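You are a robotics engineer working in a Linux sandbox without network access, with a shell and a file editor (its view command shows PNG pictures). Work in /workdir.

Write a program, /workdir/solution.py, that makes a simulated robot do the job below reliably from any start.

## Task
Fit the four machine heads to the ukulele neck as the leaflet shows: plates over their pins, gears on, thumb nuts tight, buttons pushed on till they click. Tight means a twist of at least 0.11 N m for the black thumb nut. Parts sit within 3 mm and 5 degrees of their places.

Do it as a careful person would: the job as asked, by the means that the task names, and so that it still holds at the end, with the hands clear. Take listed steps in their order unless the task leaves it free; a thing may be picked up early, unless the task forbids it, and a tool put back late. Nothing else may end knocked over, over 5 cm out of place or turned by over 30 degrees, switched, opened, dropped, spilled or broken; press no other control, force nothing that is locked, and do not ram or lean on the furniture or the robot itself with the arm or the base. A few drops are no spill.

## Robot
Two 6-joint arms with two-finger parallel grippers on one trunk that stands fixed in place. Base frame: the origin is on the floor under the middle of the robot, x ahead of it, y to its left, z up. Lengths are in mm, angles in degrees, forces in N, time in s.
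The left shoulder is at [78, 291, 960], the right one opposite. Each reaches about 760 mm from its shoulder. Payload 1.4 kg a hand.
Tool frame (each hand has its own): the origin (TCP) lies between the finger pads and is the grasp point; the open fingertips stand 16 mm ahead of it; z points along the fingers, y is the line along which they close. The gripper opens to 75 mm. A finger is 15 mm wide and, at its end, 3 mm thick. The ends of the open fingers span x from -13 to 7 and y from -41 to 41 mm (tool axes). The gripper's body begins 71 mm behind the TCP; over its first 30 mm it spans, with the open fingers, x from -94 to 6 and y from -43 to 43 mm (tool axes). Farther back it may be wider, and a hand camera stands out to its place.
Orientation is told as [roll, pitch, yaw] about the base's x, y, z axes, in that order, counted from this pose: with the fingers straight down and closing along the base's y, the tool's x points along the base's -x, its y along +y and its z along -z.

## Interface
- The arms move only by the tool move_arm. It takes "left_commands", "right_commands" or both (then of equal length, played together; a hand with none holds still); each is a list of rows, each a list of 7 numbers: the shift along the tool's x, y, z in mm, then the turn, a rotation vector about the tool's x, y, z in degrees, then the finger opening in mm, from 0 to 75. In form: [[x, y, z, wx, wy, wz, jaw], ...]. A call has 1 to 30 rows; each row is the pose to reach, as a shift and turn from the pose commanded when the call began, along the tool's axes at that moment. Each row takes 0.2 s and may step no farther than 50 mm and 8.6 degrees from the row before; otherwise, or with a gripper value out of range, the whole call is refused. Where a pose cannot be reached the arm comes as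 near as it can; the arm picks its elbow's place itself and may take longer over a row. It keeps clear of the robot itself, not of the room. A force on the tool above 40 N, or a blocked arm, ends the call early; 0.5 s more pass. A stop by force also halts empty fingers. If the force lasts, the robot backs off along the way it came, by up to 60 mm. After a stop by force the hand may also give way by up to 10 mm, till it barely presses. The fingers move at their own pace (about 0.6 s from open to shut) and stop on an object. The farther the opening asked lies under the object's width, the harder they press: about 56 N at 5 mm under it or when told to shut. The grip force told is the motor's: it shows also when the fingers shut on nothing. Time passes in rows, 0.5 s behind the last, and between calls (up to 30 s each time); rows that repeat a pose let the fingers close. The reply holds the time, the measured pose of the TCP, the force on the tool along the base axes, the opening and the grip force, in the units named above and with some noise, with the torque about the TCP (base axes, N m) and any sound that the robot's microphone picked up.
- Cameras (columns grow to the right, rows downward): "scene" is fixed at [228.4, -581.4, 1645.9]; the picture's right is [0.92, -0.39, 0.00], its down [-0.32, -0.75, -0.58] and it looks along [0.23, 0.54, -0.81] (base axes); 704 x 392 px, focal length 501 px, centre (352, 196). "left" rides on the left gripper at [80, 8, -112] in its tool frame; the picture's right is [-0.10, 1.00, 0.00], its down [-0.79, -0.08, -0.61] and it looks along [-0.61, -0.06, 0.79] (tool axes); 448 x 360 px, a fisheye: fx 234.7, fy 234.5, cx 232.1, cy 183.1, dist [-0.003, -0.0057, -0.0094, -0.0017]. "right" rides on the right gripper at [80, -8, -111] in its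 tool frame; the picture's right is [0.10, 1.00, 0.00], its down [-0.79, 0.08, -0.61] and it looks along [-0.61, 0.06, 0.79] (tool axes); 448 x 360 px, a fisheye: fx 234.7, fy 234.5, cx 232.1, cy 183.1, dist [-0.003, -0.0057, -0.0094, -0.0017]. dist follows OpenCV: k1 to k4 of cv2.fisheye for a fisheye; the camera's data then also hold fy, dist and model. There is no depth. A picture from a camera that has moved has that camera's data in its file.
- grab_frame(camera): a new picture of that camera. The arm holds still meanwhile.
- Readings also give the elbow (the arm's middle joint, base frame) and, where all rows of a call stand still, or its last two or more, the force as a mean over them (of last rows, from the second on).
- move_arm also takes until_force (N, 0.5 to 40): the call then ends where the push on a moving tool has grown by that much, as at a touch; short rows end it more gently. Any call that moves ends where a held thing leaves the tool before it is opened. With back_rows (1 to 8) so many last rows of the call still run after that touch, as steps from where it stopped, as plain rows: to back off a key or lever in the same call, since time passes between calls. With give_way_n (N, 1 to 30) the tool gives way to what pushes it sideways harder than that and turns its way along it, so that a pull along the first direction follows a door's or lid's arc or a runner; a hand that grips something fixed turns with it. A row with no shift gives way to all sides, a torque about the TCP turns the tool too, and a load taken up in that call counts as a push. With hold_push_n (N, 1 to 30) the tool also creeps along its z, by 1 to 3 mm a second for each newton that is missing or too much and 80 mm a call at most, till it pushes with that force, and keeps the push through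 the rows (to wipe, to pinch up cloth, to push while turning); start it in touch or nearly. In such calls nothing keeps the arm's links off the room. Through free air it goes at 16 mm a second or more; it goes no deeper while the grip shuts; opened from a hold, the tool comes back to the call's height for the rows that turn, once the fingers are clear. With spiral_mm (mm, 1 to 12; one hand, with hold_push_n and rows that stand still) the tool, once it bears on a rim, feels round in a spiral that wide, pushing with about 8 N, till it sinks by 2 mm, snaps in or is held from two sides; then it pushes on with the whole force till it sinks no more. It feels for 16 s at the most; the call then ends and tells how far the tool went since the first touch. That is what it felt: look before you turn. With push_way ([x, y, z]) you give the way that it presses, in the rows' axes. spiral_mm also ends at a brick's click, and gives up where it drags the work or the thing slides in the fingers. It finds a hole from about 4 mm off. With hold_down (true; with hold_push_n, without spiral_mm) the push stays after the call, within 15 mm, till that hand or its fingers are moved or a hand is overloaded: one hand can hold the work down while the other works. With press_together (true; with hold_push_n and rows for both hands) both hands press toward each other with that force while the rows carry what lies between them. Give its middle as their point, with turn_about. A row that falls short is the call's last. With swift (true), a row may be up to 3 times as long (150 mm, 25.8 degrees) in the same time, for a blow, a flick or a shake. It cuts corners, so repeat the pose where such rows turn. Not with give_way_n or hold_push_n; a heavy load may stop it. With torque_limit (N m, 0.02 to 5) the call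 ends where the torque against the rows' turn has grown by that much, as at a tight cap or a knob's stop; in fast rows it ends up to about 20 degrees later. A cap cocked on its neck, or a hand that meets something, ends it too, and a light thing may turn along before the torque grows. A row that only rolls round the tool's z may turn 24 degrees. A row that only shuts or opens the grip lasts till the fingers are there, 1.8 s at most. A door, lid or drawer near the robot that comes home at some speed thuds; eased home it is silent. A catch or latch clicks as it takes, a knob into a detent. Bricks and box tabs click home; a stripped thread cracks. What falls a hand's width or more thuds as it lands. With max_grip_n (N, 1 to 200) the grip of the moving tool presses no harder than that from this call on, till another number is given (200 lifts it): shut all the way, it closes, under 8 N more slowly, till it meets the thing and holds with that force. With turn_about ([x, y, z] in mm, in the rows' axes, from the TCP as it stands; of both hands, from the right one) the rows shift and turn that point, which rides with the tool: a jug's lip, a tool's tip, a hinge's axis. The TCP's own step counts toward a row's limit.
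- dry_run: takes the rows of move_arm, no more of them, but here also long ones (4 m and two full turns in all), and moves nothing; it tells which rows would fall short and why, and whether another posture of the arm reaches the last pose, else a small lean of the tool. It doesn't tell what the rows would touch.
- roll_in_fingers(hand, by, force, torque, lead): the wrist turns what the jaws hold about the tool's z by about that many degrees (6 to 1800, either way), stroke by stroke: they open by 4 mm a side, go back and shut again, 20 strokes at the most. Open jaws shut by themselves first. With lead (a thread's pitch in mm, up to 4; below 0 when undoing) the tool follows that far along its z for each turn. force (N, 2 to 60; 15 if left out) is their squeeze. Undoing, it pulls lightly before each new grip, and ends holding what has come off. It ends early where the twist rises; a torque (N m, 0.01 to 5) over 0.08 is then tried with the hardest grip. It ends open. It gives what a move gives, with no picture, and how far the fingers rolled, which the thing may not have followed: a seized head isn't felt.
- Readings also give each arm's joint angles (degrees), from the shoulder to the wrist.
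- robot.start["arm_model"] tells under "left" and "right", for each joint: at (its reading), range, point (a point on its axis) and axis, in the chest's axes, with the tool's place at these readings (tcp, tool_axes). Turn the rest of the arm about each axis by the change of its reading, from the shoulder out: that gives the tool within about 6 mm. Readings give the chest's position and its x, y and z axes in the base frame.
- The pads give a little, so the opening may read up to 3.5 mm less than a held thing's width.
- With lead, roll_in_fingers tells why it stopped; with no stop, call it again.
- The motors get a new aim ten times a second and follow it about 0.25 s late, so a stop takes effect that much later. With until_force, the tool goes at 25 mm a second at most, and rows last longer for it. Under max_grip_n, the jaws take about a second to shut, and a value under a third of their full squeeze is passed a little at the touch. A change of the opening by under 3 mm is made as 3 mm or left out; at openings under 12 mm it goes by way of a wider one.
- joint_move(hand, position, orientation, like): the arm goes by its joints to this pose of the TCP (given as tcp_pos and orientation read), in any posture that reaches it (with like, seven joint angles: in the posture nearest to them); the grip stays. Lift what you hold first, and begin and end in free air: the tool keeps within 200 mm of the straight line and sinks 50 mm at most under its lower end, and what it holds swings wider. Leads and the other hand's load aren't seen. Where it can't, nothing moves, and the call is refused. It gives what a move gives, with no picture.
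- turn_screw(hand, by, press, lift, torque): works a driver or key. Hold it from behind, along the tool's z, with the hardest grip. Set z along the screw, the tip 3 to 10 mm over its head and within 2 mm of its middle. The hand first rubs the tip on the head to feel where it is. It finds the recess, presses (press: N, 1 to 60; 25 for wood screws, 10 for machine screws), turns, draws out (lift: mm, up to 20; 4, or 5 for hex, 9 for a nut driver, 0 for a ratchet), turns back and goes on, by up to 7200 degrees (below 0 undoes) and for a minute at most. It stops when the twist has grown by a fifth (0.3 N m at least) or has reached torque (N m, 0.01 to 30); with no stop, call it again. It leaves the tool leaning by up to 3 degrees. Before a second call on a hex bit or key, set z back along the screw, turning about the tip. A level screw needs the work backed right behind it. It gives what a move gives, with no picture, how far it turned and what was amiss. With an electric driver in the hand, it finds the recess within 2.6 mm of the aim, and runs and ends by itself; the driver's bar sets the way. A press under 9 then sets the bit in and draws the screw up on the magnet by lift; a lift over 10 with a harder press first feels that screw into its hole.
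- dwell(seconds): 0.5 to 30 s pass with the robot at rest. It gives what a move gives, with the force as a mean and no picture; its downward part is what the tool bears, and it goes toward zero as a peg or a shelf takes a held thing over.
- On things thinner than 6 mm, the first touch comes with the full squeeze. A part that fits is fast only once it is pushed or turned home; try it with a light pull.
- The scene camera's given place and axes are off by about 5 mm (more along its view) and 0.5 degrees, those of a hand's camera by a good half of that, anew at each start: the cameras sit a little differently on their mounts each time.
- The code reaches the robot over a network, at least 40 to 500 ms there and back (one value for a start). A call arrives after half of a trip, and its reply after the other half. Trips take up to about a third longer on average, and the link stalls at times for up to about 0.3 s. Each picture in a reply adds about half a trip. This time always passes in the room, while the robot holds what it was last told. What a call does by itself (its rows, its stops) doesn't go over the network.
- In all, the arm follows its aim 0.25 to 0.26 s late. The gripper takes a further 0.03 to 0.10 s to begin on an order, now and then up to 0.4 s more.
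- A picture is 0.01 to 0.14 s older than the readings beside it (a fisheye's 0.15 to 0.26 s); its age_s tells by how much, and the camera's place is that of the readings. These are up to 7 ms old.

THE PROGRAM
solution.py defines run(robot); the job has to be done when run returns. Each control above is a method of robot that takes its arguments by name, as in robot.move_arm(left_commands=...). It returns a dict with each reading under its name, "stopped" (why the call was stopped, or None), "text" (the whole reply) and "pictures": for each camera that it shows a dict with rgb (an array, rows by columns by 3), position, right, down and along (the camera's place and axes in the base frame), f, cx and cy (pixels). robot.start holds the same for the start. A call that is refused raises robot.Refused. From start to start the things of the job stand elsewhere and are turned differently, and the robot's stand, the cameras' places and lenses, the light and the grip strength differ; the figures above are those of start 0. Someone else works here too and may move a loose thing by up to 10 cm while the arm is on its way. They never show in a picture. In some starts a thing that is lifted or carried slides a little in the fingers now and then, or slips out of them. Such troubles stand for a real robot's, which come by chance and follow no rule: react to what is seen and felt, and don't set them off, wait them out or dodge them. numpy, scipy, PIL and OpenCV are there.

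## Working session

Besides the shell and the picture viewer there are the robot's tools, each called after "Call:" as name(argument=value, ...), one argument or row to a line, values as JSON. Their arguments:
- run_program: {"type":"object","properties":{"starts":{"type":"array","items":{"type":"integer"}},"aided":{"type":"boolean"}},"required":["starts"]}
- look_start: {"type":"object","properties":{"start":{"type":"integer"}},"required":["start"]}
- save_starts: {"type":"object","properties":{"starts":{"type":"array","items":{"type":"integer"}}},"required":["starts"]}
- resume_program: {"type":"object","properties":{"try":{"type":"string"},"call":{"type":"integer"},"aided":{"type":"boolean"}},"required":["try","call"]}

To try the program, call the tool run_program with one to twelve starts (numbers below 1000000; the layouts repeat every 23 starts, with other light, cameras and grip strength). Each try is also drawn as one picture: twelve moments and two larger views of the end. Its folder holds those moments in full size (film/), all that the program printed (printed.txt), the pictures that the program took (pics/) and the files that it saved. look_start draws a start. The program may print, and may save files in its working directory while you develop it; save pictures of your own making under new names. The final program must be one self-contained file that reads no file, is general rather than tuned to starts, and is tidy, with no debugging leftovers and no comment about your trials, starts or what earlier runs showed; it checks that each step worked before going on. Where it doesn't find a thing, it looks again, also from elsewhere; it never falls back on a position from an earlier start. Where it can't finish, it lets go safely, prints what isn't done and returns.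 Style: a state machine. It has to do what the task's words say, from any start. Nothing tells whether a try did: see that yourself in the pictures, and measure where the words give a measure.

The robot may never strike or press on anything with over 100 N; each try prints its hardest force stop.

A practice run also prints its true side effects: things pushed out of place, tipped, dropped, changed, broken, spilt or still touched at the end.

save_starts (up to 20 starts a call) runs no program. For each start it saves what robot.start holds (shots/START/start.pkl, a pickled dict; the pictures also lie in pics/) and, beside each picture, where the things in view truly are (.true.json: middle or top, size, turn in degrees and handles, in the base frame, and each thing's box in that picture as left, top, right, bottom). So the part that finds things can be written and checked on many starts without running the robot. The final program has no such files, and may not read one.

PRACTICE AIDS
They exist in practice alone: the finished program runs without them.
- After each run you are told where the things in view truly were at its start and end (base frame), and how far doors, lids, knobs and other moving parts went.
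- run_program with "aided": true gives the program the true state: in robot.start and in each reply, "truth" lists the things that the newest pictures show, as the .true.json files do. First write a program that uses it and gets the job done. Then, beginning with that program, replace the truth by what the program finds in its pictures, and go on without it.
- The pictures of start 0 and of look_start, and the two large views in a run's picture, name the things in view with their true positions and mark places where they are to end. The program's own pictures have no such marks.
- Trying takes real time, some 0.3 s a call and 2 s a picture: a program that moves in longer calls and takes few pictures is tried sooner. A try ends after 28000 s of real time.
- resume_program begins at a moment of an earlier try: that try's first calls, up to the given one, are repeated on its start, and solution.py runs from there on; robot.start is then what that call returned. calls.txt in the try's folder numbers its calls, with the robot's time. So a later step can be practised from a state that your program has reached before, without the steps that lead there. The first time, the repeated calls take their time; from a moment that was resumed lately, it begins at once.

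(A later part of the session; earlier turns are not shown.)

```bash
cd /workdir && cat dev/src/00_head.py dev/src/10_geometry.py dev/src/20_shapes.py dev/src/30_kinematics.py
```

```text
"""Fit four machine heads to a ukulele neck: plates, gears, thumb nuts, buttons.

The hand cameras measure the outlines of the neck and the parts. One Kalman filter turns these
measurements into the places of the things and the errors of both arms. A state machine then takes
one part after the other through finding, picking, bringing, fitting and checking.

Lengths are in mm, angles in degrees, forces in N. Poses are 4 x 4 matrices.
"""
import functools
import itertools
from dataclasses import dataclass

import cv2
import numpy as np
from scipy.spatial import ConvexHull
from scipy.spatial.transform import Rotation

SIDES = ("left", "right")


# ------------------------------------------------------------------------------------ geometry

def frame(shift=(0, 0, 0), turn=(0, 0, 0)):
    """Poses from shifts and rotation vectors."""
    shift, turn = np.broadcast_arrays(np.asarray(shift, float), np.asarray(turn, float))
    pose = np.zeros(shift.shape[:-1] + (4, 4))
    matrices = Rotation.from_rotvec(np.radians(turn).reshape(-1, 3)).as_matrix()
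    pose[..., :3, :3] = matrices.reshape(shift.shape + (3,))
    pose[..., :3, 3] = shift
    pose[..., 3, 3] = 1
    return pose


def spin(axis, angle):
    """Turns about the x, y or z axis (0, 1, 2)."""
    angle = np.radians(angle)
    pose = np.zeros(np.shape(angle) + (4, 4)) + np.eye(4)
    i, j = (axis + 1) % 3, (axis + 2) % 3
    pose[..., i, i] = pose[..., j, j] = np.cos(angle)
    pose[..., j, i], pose[..., i, j] = np.sin(angle), -np.sin(angle)
    return pose


def twisted(twist):
    return frame(twist[..., :3], twist[..., 3:])


def twist_of(pose):
    turn = Rotation.from_matrix(pose[..., :3, :3].reshape(-1, 3, 3)).as_rotvec(degrees=True)
    return np.concatenate([pose[..., :3, 3], turn.reshape(pose.shape[:-2] + (3,))], -1)


def inverse(pose):
    return np.linalg.inv(pose)


def carry(pose, points):
    """Points of a frame, told in the frame around it."""
    points = np.asarray(points, float)
    if points.ndim == 1:
        return pose[..., :3, :3] @ points + pose[..., :3, 3]
    return points @ np.swapaxes(pose[..., :3, :3], -1, -2) + pose[..., None, :3, 3]


def flat(x, y, z=0.0, yaw=0.0):
    return frame((x, y, z), (0, 0, yaw))


def yaw_of(pose):
    return np.degrees(np.arctan2(pose[..., 1, 0] - pose[..., 0, 1], pose[..., 0, 0] + pose[..., 1, 1]))


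def lean_of(pose):
    return np.degrees(np.arccos(np.clip(pose[..., 2, 2], -1, 1)))


def bearing(way):
    return np.degrees(np.arctan2(way[..., 1], way[..., 0]))


def raised(pose, height):
    return frame((0, 0, height)) @ pose


def wrap(angle):
    return (angle + 180) % 360 - 180


def unit(vectors):
    return vectors / (np.linalg.norm(vectors, axis=-1, keepdims=True) + 1e-12)


def ramp(value, low, high):
    return np.clip((value - low) / (high - low), 0, 1)


def grid(*axes):
    return np.stack(np.meshgrid(*axes, indexing="ij"), -1).reshape(-1, len(axes)).astype(float)


def span(reach, step):
    count = int(np.ceil(reach / step))
    return np.arange(-count, count + 1) * step


# -------------------------------------------------------------------------------------- shapes

class Solid:
    """A convex lump. Its material says what its outline looks like; None only hides things."""

    def __init__(self, corners, material):
        hull = ConvexHull(corners)
        self.corners, self.material, self.planes = corners, material, hull.equations
        self.middle = corners.mean(0)
        face, k = np.nonzero(hull.neighbors > np.arange(len(hull.simplices))[:, None])
        self.faces = face, hull.neighbors[face, k]
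        self.starts = corners[hull.simplices[face, (k + 1) % 3]]
        self.runs = corners[hull.simplices[face, (k + 2) % 3]] - self.starts

    def outline(self, eye, step):
        """Points on the outline as the eye sees it, and their outward normals."""
        facing = self.planes @ np.append(eye, 1) > 0
        rim = facing[self.faces[0]] != facing[self.faces[1]]
        starts, runs = self.starts[rim], self.runs[rim]
        lengths = np.linalg.norm(runs, axis=1)
        ends = np.cumsum(lengths)
        along = np.arange(step / 2, lengths.sum(), step)
        edge = np.searchsorted(ends, along)
        points = starts[edge] + runs[edge] * (1 - (ends[edge] - along) / lengths[edge])[:, None]
        normals = unit(np.cross(runs[edge], points - eye))
        return points, normals * np.sign(((points - self.middle) * normals).sum(1))[:, None]

    def entry(self, eye, points, margin=0.0):
        """Where the rays to the points enter, as a share of the way; infinite if they miss."""
        rates = (points - eye) @ self.planes[:, :3].T
        shares = (margin - self.planes @ np.append(eye, 1)) / np.where(rates == 0, 1e-9, rates)
        first = np.where(rates < 0, shares, -9).max(1)
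        last = np.where(rates >= 0, shares, 9).min(1)
        return np.where((first < last) & (last > 0), first, np.inf)


class Shape:
    """Solids, with round holes (x, y, radius) through the first, and bulk that has no clear edges."""

    def __init__(self, solids, holes=(), bulk=()):
        self.solids, self.holes, self.body = solids, holes, [*solids, *bulk]
        self.corners = np.vstack([solid.corners for solid in self.body])
        self.middle = (self.corners.min(0) + self.corners.max(0)) / 2
        self.radius = np.linalg.norm(self.corners - self.middle, axis=1).max()

    def outline(self, eye, step):
        pieces = [(solid, *solid.outline(eye, step)) for solid in self.solids if solid.material]
        for x, y, radius in self.holes:
            ring, levels = circle(1, int(7 * radius / step) + 4), self.solids[0].corners[:, 2]
            rim = np.where(ring @ (eye[:2] - (x, y)) < 0, levels.min(), levels.max())
            pieces.append((self.solids[0], np.c_[(x, y) + radius * ring, rim], np.c_[-ring, np.zeros(len(ring))]))
        kept = []
        for solid, points, normals in pieces:
            clear = np.ones(len(points), bool)
            for other in self.solids:
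                if other is not solid:
                    limit = np.inf if other.material in (solid.material, None) else 1
                    clear &= other.entry(eye, points + 0.6 * normals, 0.45) >= limit
            kept.append((points[clear], normals[clear], np.full(clear.sum(), solid.material, "U8")))
        return [np.concatenate(column) for column in zip(*kept)]

    def hides(self, eye, points, margin):
        rays = unit(points - eye)
        near = np.linalg.norm(np.cross(rays, self.middle - eye), axis=1) < self.radius + margin
        hidden = np.zeros(len(points), bool)
        if near.any():
            for solid in self.body:
                hidden[near] |= solid.entry(eye, points[near], margin) < 1
        return hidden


def circle(radius, count=24):
    angles = np.arange(count) * 2 * np.pi / count
    return radius * np.c_[np.cos(angles), np.sin(angles)]


def prism(outline, low, high):
    return np.vstack([np.c_[outline, np.full(len(outline), z)] for z in (low, high)])


def box(xs, ys, zs):
    return grid(xs, ys, zs)


def lathe(profile, x=0.0, y=0.0):
    return np.vstack([np.c_[circle(radius) + (x, y), np.full(24, z)] for radius, z in profile])


def rod(radius, x0, x1, y, z):
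    return lathe([(radius, x0), (radius, x1)], y, z)[:, [2, 0, 1]]


def mirrored(half):
    return np.array(half + [(x, -y) for x, y in half], float)


# The neck's frame lies on the headstock between the posts, with y toward the head's end. A part's
# frame lies on its underside. The seats are the plates' frames on the neck, in the leaflet's order.
NECK_HEIGHT = 49.8
SEATS = [flat(-23, 34), flat(-23, -34), flat(23, 34, 0, 180), flat(23, -34, 0, 180)]
TIP = np.array([1.2, 0, 16.3])
TOES = np.array([[6.7, 0, 17.6], [-4, 0, 17.6]])
SHUT_TOES = np.array([(x, y, 17.6) for x in (6.7, -4) for y in (-2.5, 2.5)])
POST_HEIGHT = 17.8
THREAD_TOP = 16.6
PIN_Y = 15.7
PLATE_THICKNESS = 2.0
SHAFT_Y, SHAFT_Z, SHAFT_END = -16.8, 6.4, -39.5
HEADSTOCK = mirrored([(90, 0), (80.5, 42.5), (76, 46.5), (-61.5, 43.6), (-93.5, 22.6), (-110, 21)])[:, ::-1]
HEADSTOCK_SIDES = ConvexHull(HEADSTOCK[HEADSTOCK[:, 1] > -100]).equations
BUTTON = mirrored([(13.5, 6.1), (1.8, 13.4), (-1, 13.5), (-8, 12.4), (-11.2, 10.3), (-13, 7), (-13.5, 3)])

NECK = Shape(
    [Solid(prism(HEADSTOCK[HEADSTOCK[:, 1] > -100], -15.7, -1.2), "wood"),
     Solid(box((-23, 23), (-380, -92), (-23, 1)), None)]
    + [Solid(lathe([(3, 10.1), (3, 16.3), (2.2, POST_HEIGHT)], *seat[:2, 3]), "post") for seat in SEATS])
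SHEET = carry(spin(1, 30), box((0, 3), (-210, 210), (0, 297)))
LEAFLET = Shape([Solid(SHEET, "paper")], bulk=[Solid(np.vstack([SHEET, box([190], (-210, 210), (0, 3))]), None)])
PLATFORM = Shape([Solid(box((-65, 165), (-412, 412), (850, 897)), None)])
SHAFT = Shape([Solid(rod(2.3, SHAFT_END, -15.7, SHAFT_Y, SHAFT_Z), "steel"),
               Solid(box((-15.7, -12.7), (-21.6, -12), (0, 12.3)), None)])
SHAPES = {
    "plate": Shape(
        [Solid(box((-15.7, 15.7), (-22.7, 20.8), (0, PLATE_THICKNESS)), "steel"),
         Solid(box((-15.7, -12.7), (-21.6, -12), (0, 12.3)), "steel"),
         Solid(box((12.7, 15.7), (-21.6, -12), (0, 12.3)), "steel"),
         Solid(rod(4, -12.7, 12.7, SHAFT_Y, SHAFT_Z), "steel"),
         Solid(rod(2.3, SHAFT_END, -15.7, SHAFT_Y, SHAFT_Z), "steel")],
        [(0, 0, 4.8), (0, PIN_Y, 2)]),
    "gear": Shape([Solid(lathe([(12.2, 0), (12.2, 8)]), "brass")]),
    "nut": Shape([Solid(lathe([(9.1, 0), (9.1, 10)]), "black")]),
    "button": Shape([Solid(prism(BUTTON, 8.7, 8.9), "ivory")], bulk=[Solid(prism(BUTTON, 0, 8.9), None)]),
}
# Flanks mirror what is round them: a button's show only off the bench, and a gear's only on it.
LIFTED_SHAPES = {
    **SHAPES,
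    "gear": Shape([Solid(lathe([(12, 7.9), (12, 8)]), "face")], [(0, 0, 4.2)]),
    "button": Shape([Solid(prism(BUTTON, 0, 8.9), "gloss")]),
}


@functools.cache
def finger_shape(gap):
    """Both fingers in the tool's frame, from sections of (z, back x, thickness)."""
    pieces = [([(16.3, -4, 3), (7, -13.5, 4.5), (-10, -25.4, 7.35)], "finger"),
              ([(-10, -25.4, 7.35), (-35, -62, 17)], None), ([(-35, -62, 17), (-55, -94, 24), (-75, -94, 30)], None)]
    solids = []
    for way, (sections, material) in itertools.product((-1, 1), pieces):
        corners = [(x, way * (gap / 2 + y), z) for z, back, thickness in sections
                   for x, y in ((6.7, 0), (6.7, thickness), (back, 0), (back, thickness / 2))]
        solids.append(Solid(np.array(corners), material))
    return Shape(solids)


# ---------------------------------------------------------------------------------- kinematics

JOINTS = [0, 1, 3, 4, 5, 6]


class Linkage:
    """One arm's kinematics as its motors see it, for any number of postures at once."""

    def __init__(self, start, side):
        model = start["arm_model"][side]
        at, axes = np.array(model["at"])[JOINTS], np.array(model["axis"])[JOINTS]
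        base, shoulder, elbow, wrist, bend, _ = np.array(model["point"])[JOINTS]
        centre = bend + axes[4] * ((wrist - bend) @ axes[4])
        self.limits = np.array(model["range"], float)[JOINTS]
        self.limits[0] = np.sort(self.limits[0] * np.sign(axes[0, 2]))
        self.foot = np.array([*base[:2], shoulder[2] + start["chest position"][2]])
        self.offset = np.linalg.norm((shoulder - base)[:2])
        self.upper, self.fore = np.linalg.norm(elbow - shoulder), np.linalg.norm(wrist - elbow)
        self.crook = np.degrees(np.arccos((wrist - elbow)[2] / self.fore)) - at[1] - at[2]
        self.limits[2, 0] = 8 - self.crook
        self.drop = np.linalg.norm(centre - wrist)
        self.tool = np.array(model["tool_axes"]) @ (model["tcp"] - centre)

    def links(self, q):
        """The frames at the elbow, the wrist and the TCP."""
        q = np.moveaxis(np.asarray(q, float), -1, 0)
        elbow = frame(self.foot) @ spin(2, q[0]) @ flat(self.offset, 0) @ spin(1, q[1]) @ flat(0, 0, self.upper)
        wrist = elbow @ spin(1, q[2] + self.crook) @ flat(0, 0, self.fore) @ spin(1, q[3] - self.crook)
        return elbow, wrist, wrist @ flat(0, 0, self.drop) @ spin(0, q[4] - 90) @ spin(2, q[5]) @ frame(self.tool)

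    def pose(self, q):
        return self.links(q)[-1]

    def joints(self, pose):
        """The posture for a pose; out of reach, the elbow's angle falls below its straight value."""
        centre = carry(pose, -self.tool) - self.foot
        swing = bearing(centre)
        local = spin(2, -swing) @ pose
        pitch = np.arctan2(local[..., 0, 2], local[..., 2, 2]) % (2 * np.pi)
        bend = -np.degrees(np.arcsin(np.clip(local[..., 1, 2], -1, 1)))
        roll = np.degrees(np.arctan2(local[..., 1, 0], local[..., 1, 1]))
        out = np.hypot(centre[..., 0], centre[..., 1]) - self.offset - self.drop * np.sin(pitch)
        up = centre[..., 2] - self.drop * np.cos(pitch)
        cosine = (out ** 2 + up ** 2 - self.upper ** 2 - self.fore ** 2) / (2 * self.upper * self.fore)
        knee = np.arccos(np.clip(cosine, -1, 1))
        lift = np.arctan2(out, up) - np.arctan2(self.fore * np.sin(knee), self.upper + self.fore * np.cos(knee))
        lift, knee = np.degrees(lift), np.degrees(knee) - self.crook - 100 * np.maximum(cosine - 1, 0)
        return np.stack([swing, lift, knee, np.degrees(pitch) - lift - knee, bend + 90, roll], -1)

    def spare(self, q):
        """How many degrees lie between a posture and the nearest end of a joint's use."""
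        return np.minimum(q - self.limits[:, 0], self.limits[:, 1] - q).min(-1)

    def jacobian(self, q, point=(0, 0, 0)):
        """Motion of a point of the tool (mm) and turn (degrees) in base axes, per degree of each joint."""
        poses = self.pose(q + np.vstack([np.zeros(6), 0.01 * np.eye(6)])) @ frame(point)
        moves = twist_of(inverse(poses[0]) @ poses[1:]) / 0.01
        return np.vstack([poses[0, :3, :3] @ moves[:, :3].T, poses[0, :3, :3] @ moves[:, 3:].T])

    def leverage(self, q):
        """How far the hand's weight hangs out from each joint, in units of 300 mm."""
        elbow, wrist, tool = self.links(q)
        weight = carry(tool, (-self.tool[0], 0, -110))
        out = np.stack([np.cos(np.radians(q[..., 0])), np.sin(np.radians(q[..., 0])), 0 * q[..., 0]], -1)
        levers = [((weight - origin) * out).sum(-1) for origin in (self.foot, elbow[..., :3, 3], wrist[..., :3, 3])]
        sideways = -100 * np.sin(np.radians(q[..., 4] - 90))
        return np.stack([0 * sideways, *levers, sideways, 0 * sideways], -1) / 300
```

```bash
cd /workdir && cat dev/src/40_estimate.py dev/src/50_vision.py
```

```text
# ---------------------------------------------------------------------------------- estimation

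class Filter:
    """A Kalman filter over named blocks. A pose is any function of a batch of states."""

    def __init__(self):
        self.mean, self.cov, self.blocks = np.zeros(0), np.zeros((0, 0)), {}

    def reset(self, name, sigma):
        """Give a block, new or old, the mean zero and its own doubt."""
        if name not in self.blocks:
            self.blocks[name] = slice(len(self.mean), len(self.mean) + len(sigma))
            self.mean, self.cov = np.pad(self.mean, (0, len(sigma))), np.pad(self.cov, (0, len(sigma)))
        self.fade(name, np.zeros(len(sigma)), sigma)

    def fade(self, name, keep, sigma):
        block = self.blocks[name]
        self.mean[block] *= keep
        self.cov[block] *= keep[:, None]
        self.cov[:, block] *= keep
        self.loosen(name, np.sqrt(1 - keep ** 2) * sigma)

    def loosen(self, name, sigma):
        block = self.blocks[name]
        self.cov[block, block] += np.diag(np.square(sigma))

    def tie(self, name, slope):
        """Replace a block by a linear function of the state's error."""
        block = self.blocks[name]
        change = np.eye(len(self.mean))
        change[block] = slope
        self.cov = change @ self.cov @ change.T
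        self.mean[block] = 0

    def linearise(self, function, state=None):
        """A pose and the slope of its own twist over the state."""
        state = self.mean if state is None else state
        poses = function(state + np.vstack([0 * state, 1e-3 * np.eye(len(state))]))
        return poses[0], twist_of(inverse(poses[0]) @ poses[1:]).T / 1e-3

    def update(self, function, seen, information, pull):
        """Take in a cost of t'(information)t + 2 pull't on the twist t from the seen pose."""
        state = self.mean
        for _ in range(3):
            pose, slope = self.linearise(function, state)
            off = twist_of(inverse(seen) @ pose) + slope @ (self.mean - state)
            cross = self.cov @ slope.T
            gain = cross @ inverse(np.eye(6) + information @ slope @ cross)
            state = self.mean - gain @ (information @ off + pull)
        cov = self.cov - gain @ information @ cross.T
        self.mean, self.cov = state, (cov + cov.T) / 2


class Thing:
    """Something whose pose is estimated in the frame of its parent: the bench, the neck or a hand."""

    def __init__(self, belief, kind, shape, parent, local, sigma):
        self.belief, self.kind, self.shape = belief, kind, shape
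        self.trust = 1.0
        self.put(parent, local, sigma)

    def put(self, parent, local, sigma):
        self.parent, self.local = parent, local
        self.belief.reset(self, sigma)

    def hand_over(self, parent):
        local, slope = self.belief.linearise(lambda x: inverse(parent.poses(x)) @ self.poses(x))
        self.parent, self.local = parent, local
        self.belief.tie(self, slope)

    def poses(self, x):
        own = self.local @ twisted(x[..., self.belief.blocks[self]])
        return own if self.parent is None else self.parent.poses(x) @ own

    @property
    def pose(self):
        return self.poses(self.belief.mean)

    @property
    def middle(self):
        return carry(self.pose, self.shape.middle)

    def seen_from(self, other):
        return inverse(other.pose) @ self.pose

    def doubt(self, other):
        """Standard deviations of its twist relative to another thing."""
        slope = self.belief.linearise(lambda x: inverse(other.poses(x)) @ self.poses(x))[1]
        return np.sqrt(np.diag(slope @ self.belief.cov @ slope.T))


class ArmModel:
    """Where a hand and its camera truly are, given the motors' readings."""

    DOUBTS = {
        "zero": [1.5, 2, 2, 2.5, 2.5, 2.5],
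        "gain": [0.3, 0.3, 0.3, 0.3, 0.3, 0.3],
        "sag": [0, 0.6, 0.6, 1, 1, 0],
        "foot": [3, 3, 3, 0.3, 0.3, 0.3],
        "wrist": [3, 3, 3, 1, 1, 1],
        "camera": [2.5, 2.5, 2.5, 0.4, 0.4, 0.4],
        "drift": [0.08, 0.1, 0.1, 0.15, 0.15, 0.15],
        "play": [0.08, 0.03, 0.03, 0.06, 0.08, 0.12],
    }
    MIDDLE = np.array([0, 45, 80, 45, 90, 0])
    BENDING = 0.055

    def __init__(self, belief, start, side):
        self.belief, self.side = belief, side
        self.linkage = Linkage(start, side)
        self.read = read_pose(start, side)
        self.q, self.lag = self.linkage.joints(self.read), np.zeros(6)
        self.mount = inverse(self.read) @ camera_pose(start["pictures"][side])
        for name, sigma in self.DOUBTS.items():
            belief.reset((side, name), np.array(sigma))

    def note(self, reply, aim):
        """Take new readings. Links bend under a load; errors that no formula holds fade as the joints move."""
        self.read = read_pose(reply, self.side)
        q = self.linkage.joints(self.read)
        self.lag = self.linkage.joints(aim) - q
        q = q - self.BENDING * (self.lag - np.clip(self.lag, -0.4, 0.4))
        moved = np.abs(q - self.q)
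        self.q = q
        self.belief.fade((self.side, "drift"), np.full(6, np.exp(-moved.max() / 40)), self.DOUBTS["drift"])
        self.belief.fade((self.side, "play"), np.exp(-(moved / 0.25) ** 2), self.DOUBTS["play"])

    def block(self, x, name):
        return x[..., self.belief.blocks[self.side, name]]

    def true_poses(self, x, q):
        error = (self.block(x, "zero") + self.block(x, "drift") + self.block(x, "play")
                 + self.block(x, "gain") * (q - self.MIDDLE) / 60 + self.block(x, "sag") * self.linkage.leverage(q))
        foot = frame(self.linkage.foot)
        return (foot @ twisted(self.block(x, "foot")) @ inverse(foot)
                @ self.linkage.pose(q + error) @ twisted(self.block(x, "wrist")))

    def poses(self, x):
        return self.true_poses(x, self.q)

    def camera_poses(self, x, q):
        return self.true_poses(x, q) @ self.mount @ twisted(self.block(x, "camera"))

    @property
    def pose(self):
        return self.poses(self.belief.mean)

    def pose_at(self, q):
        return self.true_poses(self.belief.mean, q)

    def joints_for(self, pose):
        """The readings at which the hand truly has this pose."""
        q = self.linkage.joints(pose @ inverse(self.pose) @ self.read)
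        for _ in range(4):
            q = self.linkage.joints(pose @ inverse(self.pose_at(q)) @ self.linkage.pose(q))
        return q


def read_pose(reply, side):
    pose = np.eye(4)
    pose[:3, :3] = Rotation.from_euler("xyz", reply[side + "_orientation"], degrees=True).as_matrix()
    pose[:3, 3] = reply[side + "_tcp_pos"]
    return pose @ spin(1, 180)


def camera_pose(data):
    pose = np.eye(4)
    pose[:3, :3] = Rotation.from_matrix(np.array([data["right"], data["down"], data["along"]]).T).as_matrix()
    pose[:3, 3] = data["position"]
    return pose


# -------------------------------------------------------------------------------------- vision

def colour_features(rgb):
    """Redness, yellowness and brightness, as logarithms."""
    logs = np.log(rgb + 4)
    return np.stack([logs[..., 0] - logs[..., 1], logs[..., 1] - logs[..., 2], logs[..., 1]], -1)


def likeness(material, colour):
    """How much a colour, told relative to the bench's, looks like a material: 0 to 1."""
    red, yellow, bright = colour[..., 0], colour[..., 1], colour[..., 2]
    if material == "bench":
        return (ramp(red, -0.1, -0.05) * ramp(red, 0.15, 0.08) * ramp(yellow, -0.15, -0.07)
                * ramp(yellow, 0.28, 0.16) * ramp(bright, -1.35, -0.95))
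    if material == "wood":
        return ramp(red, 0.1, 0.26) * ramp(yellow, 0.45, 0.3) * ramp(bright, -2.1, -1.6)
    if material == "brass":
        return ramp(yellow, 0.15, 0.38) * ramp(bright, -1.7, -1.2) * ramp(red, 0.36, 0.26)
    if material == "black":
        return ramp(bright, -0.75, -1.25) * ramp(red, 0.3, 0.2)
    pale = ramp(yellow, -0.05, -0.15) * ramp(red, 0.1, 0.0)
    return pale * ramp(bright, -0.8, -0.4) if material == "ivory" else pale


def boundary(material, inner, outer):
    """How much a pair of colours looks like the edge of a material: 0 to 1."""
    def gained(name):
        return likeness(name, inner) - likeness(name, outer)

    darker = outer[..., 2] - inner[..., 2]
    if material == "post":
        return ramp(outer[..., 0] - inner[..., 0], 0.05, 0.2) * likeness("wood", outer)
    if material == "wood":
        return likeness("wood", inner) * np.maximum(1 - likeness("wood", outer), ramp(inner[..., 0] - outer[..., 0], 0.07, 0.17))
    if material == "finger":
        return ramp(inner[..., 2], -0.3, -0.6) * np.maximum(ramp(darker, 0.15, 0.5), -gained("wood"))
    if material == "paper":
        brighter = 0.7 * ramp(-darker, 0.05, 0.25) * likeness("ivory", inner)
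        return np.maximum(brighter, likeness("bench", outer) * likeness("steel", inner))
    if material == "steel":
        on_grey = 0.6 * likeness("steel", outer) * ramp(np.abs(darker), 0.08, 0.3)
        return np.maximum.reduce([gained("steel"), -gained("bench"), -gained("wood"), on_grey])
    if material == "black":
        return np.maximum(gained("black"), likeness("black", inner) * ramp(darker, 0.15, 0.5))
    if material in ("gloss", "face"):
        change = ramp(np.linalg.norm((inner - outer) * (2, 2, 1), axis=-1), 0.05, 0.25)
        return change * (ramp(inner[..., 0], 0.16, 0.08) if material == "gloss" else likeness("brass", inner))
    if material == "ivory":
        return np.maximum(gained("ivory"), 0.7 * likeness("ivory", inner) * ramp(np.abs(darker), 0.05, 0.2))
    return np.maximum(gained(material), 0)


def sample(image, pixels):
    shape = pixels.shape[:-1]
    pixels = pixels.reshape(-1, 2).astype(np.float32)
    rows = np.pad(pixels, ((0, 256 - len(pixels) % 256), (0, 0))).reshape(-1, 256, 2)
    values = cv2.remap(image, rows, None, cv2.INTER_LINEAR, borderMode=cv2.BORDER_REPLICATE)
    return values.reshape(-1, *image.shape[2:])[:len(pixels)].reshape(shape + image.shape[2:])


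class Picture:
    """One picture of a hand's fisheye camera."""

    def __init__(self, data, bench_colour):
        self.focus = np.array([data["f"], data["fy"]])
        self.centre = np.array([data["cx"], data["cy"]])
        self.bend = np.array([*data["dist"][::-1], 1])
        rgb = np.asarray(data["rgb"], np.float32)
        self.size = np.array(rgb.shape[1::-1])
        self.light = 255 * (rgb / 255) ** 2.2
        colour = colour_features(cv2.GaussianBlur(rgb, (0, 0), 0.7))
        self.bench_colour = self.commonest(colour[:240:2, ::2].reshape(-1, 3), bench_colour)
        self.colour = (colour - self.bench_colour).astype(np.float32)

    @staticmethod
    def commonest(colours, guess):
        for width in (0.1, 0.07, 0.05, 0.04):
            near = (np.abs(colours - guess) < (width, 1.4 * width, 0.8)).all(1)
            if near.sum() < 1200:
                break
            guess = np.median(colours[near], axis=0)
        return guess

    def project(self, points):
        radius = np.hypot(points[..., 0], points[..., 1]) + 1e-9
        angle = np.minimum(np.arctan2(radius, points[..., 2]), 1.35)
        return self.centre + self.focus * points[..., :2] * (angle * np.polyval(self.bend, angle ** 2) / radius)[..., None]

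    def rays(self, pixels):
        offsets = (pixels - self.centre) / self.focus
        radius = angle = np.linalg.norm(offsets, axis=-1, keepdims=True) + 1e-9
        for _ in range(6):
            angle = radius / np.polyval(self.bend, angle ** 2)
        return np.concatenate([offsets * np.sin(angle) / radius, np.cos(angle)], -1)

    def shows(self, pixels):
        """Inside the lens's circle and above the gripper's body."""
        return ((pixels > 4).all(-1) & (pixels[..., 0] < self.size[0] - 5) & (pixels[..., 1] < self.centre[1] + 55)
                & (np.linalg.norm(pixels - self.centre, axis=-1) < 0.94 * self.focus[0]))

    def edges(self, pixels, normals, materials, reach):
        """Along each normal, the distance to the best edge of that material, and its weight."""
        steps = span(reach + 3, 0.5)
        lines = pixels[:, None] + normals[:, None] * steps[:, None]
        across = (normals[:, ::-1] * (1, -1))[:, None]
        light = sum(sample(self.light, lines + k * across) for k in (-1, 0, 1)) / 3
        slope = np.linalg.norm(light[:, 7:-3] - light[:, 3:-7], axis=2)
        rgb = 255 * (light / 255) ** (1 / 2.2)
        contrast = np.linalg.norm(rgb[:, 7:-3] - rgb[:, 3:-7], axis=2)
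        colour = colour_features(rgb) - self.bench_colour
        fits = np.zeros_like(slope)
        for material in set(materials):
            rows = materials == material
            fits[rows] = boundary(material, colour[rows, :-10], colour[rows, 10:])
        steps = steps[5:-5]
        peaks = (slope[:, 1:-1] >= slope[:, :-2]) & (slope[:, 1:-1] > slope[:, 2:])
        merit = peaks * (np.sqrt(contrast) * fits * np.exp(-0.5 * (steps / reach) ** 2))[:, 1:-1]
        rows, best = np.arange(len(pixels)), merit.argmax(1) + 1
        before, top, after = (slope[rows, best + k] for k in (-1, 0, 1))
        distances = steps[best] + np.clip(0.25 * (before - after) / np.minimum(before - 2 * top + after, -1e-6), -0.5, 0.5)
        return distances, (merit.max(1) > 0) * fits[rows, best] * ramp(contrast[rows, best], 0, 20)


@dataclass
class Sighting:
    """A shape's pose in the camera's frame, what the edges say about it and how many of them agree."""
    pose: np.ndarray
    information: np.ndarray
    pull: np.ndarray
    support: float
    count: int
    snugness: float = 0.0

    def misfit(self, expected, cov):
        """How badly the edges go with an expected pose: minus twice the log of their likelihood."""
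        off = twist_of(inverse(self.pose) @ expected)
        slope, growth = self.information @ off + self.pull, np.eye(6) + self.information @ cov
        return off @ (slope + self.pull) - slope @ cov @ np.linalg.solve(growth, slope) + np.linalg.slogdet(growth)[1]


class Tracker:
    """Fits a shape's outline to a picture. Screens are the (shape, pose) pairs that may hide it."""

    FLOOR = np.diag(np.square([0.12, 0.12, 0.12, 0.12, 0.12, 0.12]))
    BLOOM = 0.25

    def __init__(self, picture, shape, screens):
        self.picture, self.shape = picture, shape
        self.screens = [(screen, inverse(pose)) for screen, pose in screens]

    def outline(self, pose):
        """The visible outline: points, normals and materials."""
        eye = inverse(pose)[:3, 3]
        step = max(np.linalg.norm(eye) / self.picture.focus[0] * 2.5, self.shape.radius / 90)
        points, normals, materials = self.shape.outline(eye, step)
        beside = carry(pose, points + normals * step / 2)
        shown = self.picture.shows(self.picture.project(beside))
        for screen, into in self.screens:
            shown &= ~screen.hides(into[:3, 3], carry(into, beside - 3.5 * unit(beside)), 1.0)
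        return points[shown], normals[shown], materials[shown]

    def pixels(self, pose, points, normals):
        pixels = self.picture.project(carry(pose, points))
        return pixels, unit(self.picture.project(carry(pose, points + 0.1 * normals)) - pixels)

    def scores(self, pose, twists, width=2.5):
        """How well the outline at a pose, moved by each twist, lies between the right colours."""
        points, normals, materials = self.outline(pose)
        if len(points) < 8:
            return np.zeros(len(twists))
        pixels, outward = self.pixels(pose @ twisted(twists), points, normals)
        inner, outer = (sample(self.picture.colour, pixels + way * width * outward) for way in (-1, 1))
        total = sum(boundary(material, inner[:, materials == material], outer[:, materials == material]).sum(1)
                    for material in set(materials))
        return total / len(points)

    def sparse_scores(self, pose, twists):
        """Like scores, for far-flung twists of a big flat shape: sums up what shows of its outline."""
        points, normals, materials = self.shape.outline(inverse(pose)[:3, 3], 25)
        pixels, outward = self.pixels(pose @ twisted(twists), points, normals)
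        inner, outer = (sample(self.picture.colour, pixels + way * 4 * outward) for way in (-1, 1))
        return (boundary(materials[0], inner, outer) * self.picture.shows(pixels)).sum(1)

    def find(self, expected, cov):
        """Fit near the expected pose; where that is in doubt, search by trial poses first."""
        random = np.random.default_rng(0)
        points = self.outline(expected)[0][::4]
        if len(points) < 2:
            return self.fit(expected, expected, cov)
        pose, spread, size = expected, cov, self.picture.focus[0] * self.shape.radius / np.linalg.norm(expected[:3, 3])
        for _ in range(4):
            twists = random.multivariate_normal(np.zeros(6), 1.5 * spread, 500, check_valid="ignore")
            moves = self.picture.project(carry(pose @ twisted(twists[:40]), points)) - self.picture.project(carry(pose, points))
            blur = np.sqrt(np.mean(moves ** 2))
            if blur < 1.8:
                break
            best = twists[np.argsort(-self.scores(pose, twists, np.clip(blur / 2, 2, max(2, min(size / 5, 9)))))[:20]]
            pose, spread = pose @ twisted((best[0] + np.median(best, axis=0)) / 2), np.cov(best.T) * 0.7 + 0.02 * spread
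        return self.fit(pose, expected, cov, (5, 3, 2, 1.5) if blur > 1 or pose is not expected else (3, 2, 1.5))

    def fit(self, pose, expected, cov, reaches=(5, 3, 2, 1.5)):
        """Starting from a pose, balance the edges against the expected pose and its covariance."""
        sighting = Sighting(pose, np.zeros((6, 6)), np.zeros(6), 0.0, 0)
        nudges = twisted(0.01 * np.eye(6))
        for reach in reaches:
            points, normals, materials = self.outline(pose)
            if len(points) < 8:
                return Sighting(pose, np.zeros((6, 6)), np.zeros(6), 0.0, len(points))
            pixels, outward = self.pixels(pose, points, normals)
            distances, weights = self.picture.edges(pixels, outward, materials, reach)
            slopes = ((self.picture.project(carry(pose @ nudges, points)) - pixels) * outward).sum(-1).T / 0.01
            slopes = np.c_[slopes, np.ones(len(points))]
            off, step = twist_of(inverse(expected) @ pose), np.zeros(7)
            for _ in range(4):
                misses = slopes @ step - distances
                trust = weights / (1 + (misses / (0.35 * reach)) ** 2) / 0.6 ** 2
                normal = slopes.T @ (slopes * trust[:, None])
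                normal[6, 6] += 1 / self.BLOOM ** 2
                pull = -slopes.T @ (trust * distances)
                share = normal[:6, 6] / normal[6, 6]
                information = normal[:6, :6] - np.outer(share, normal[6, :6])
                reduced = pull[:6] - share * pull[6]
                step[:6] = np.linalg.solve(np.eye(6) + cov @ information, -off - cov @ reduced)
                step[6] = -(pull[6] + normal[6, :6] @ step[:6]) / normal[6, 6]
            pose = pose @ twisted(step[:6])
            soften = inverse(np.eye(6) + information @ self.FLOOR)
            misses = np.where(weights > 0.3, np.abs(slopes @ step - distances), 9)
            support = (misses < 1.2).sum() / max(((misses < 1.2) | (materials != "post")).sum(), 1)
            sighting = Sighting(pose, soften @ information, soften @ (reduced + information @ step[:6]),
                                support, len(points), np.exp(-(misses / 0.6) ** 2).mean())
        return sighting
```

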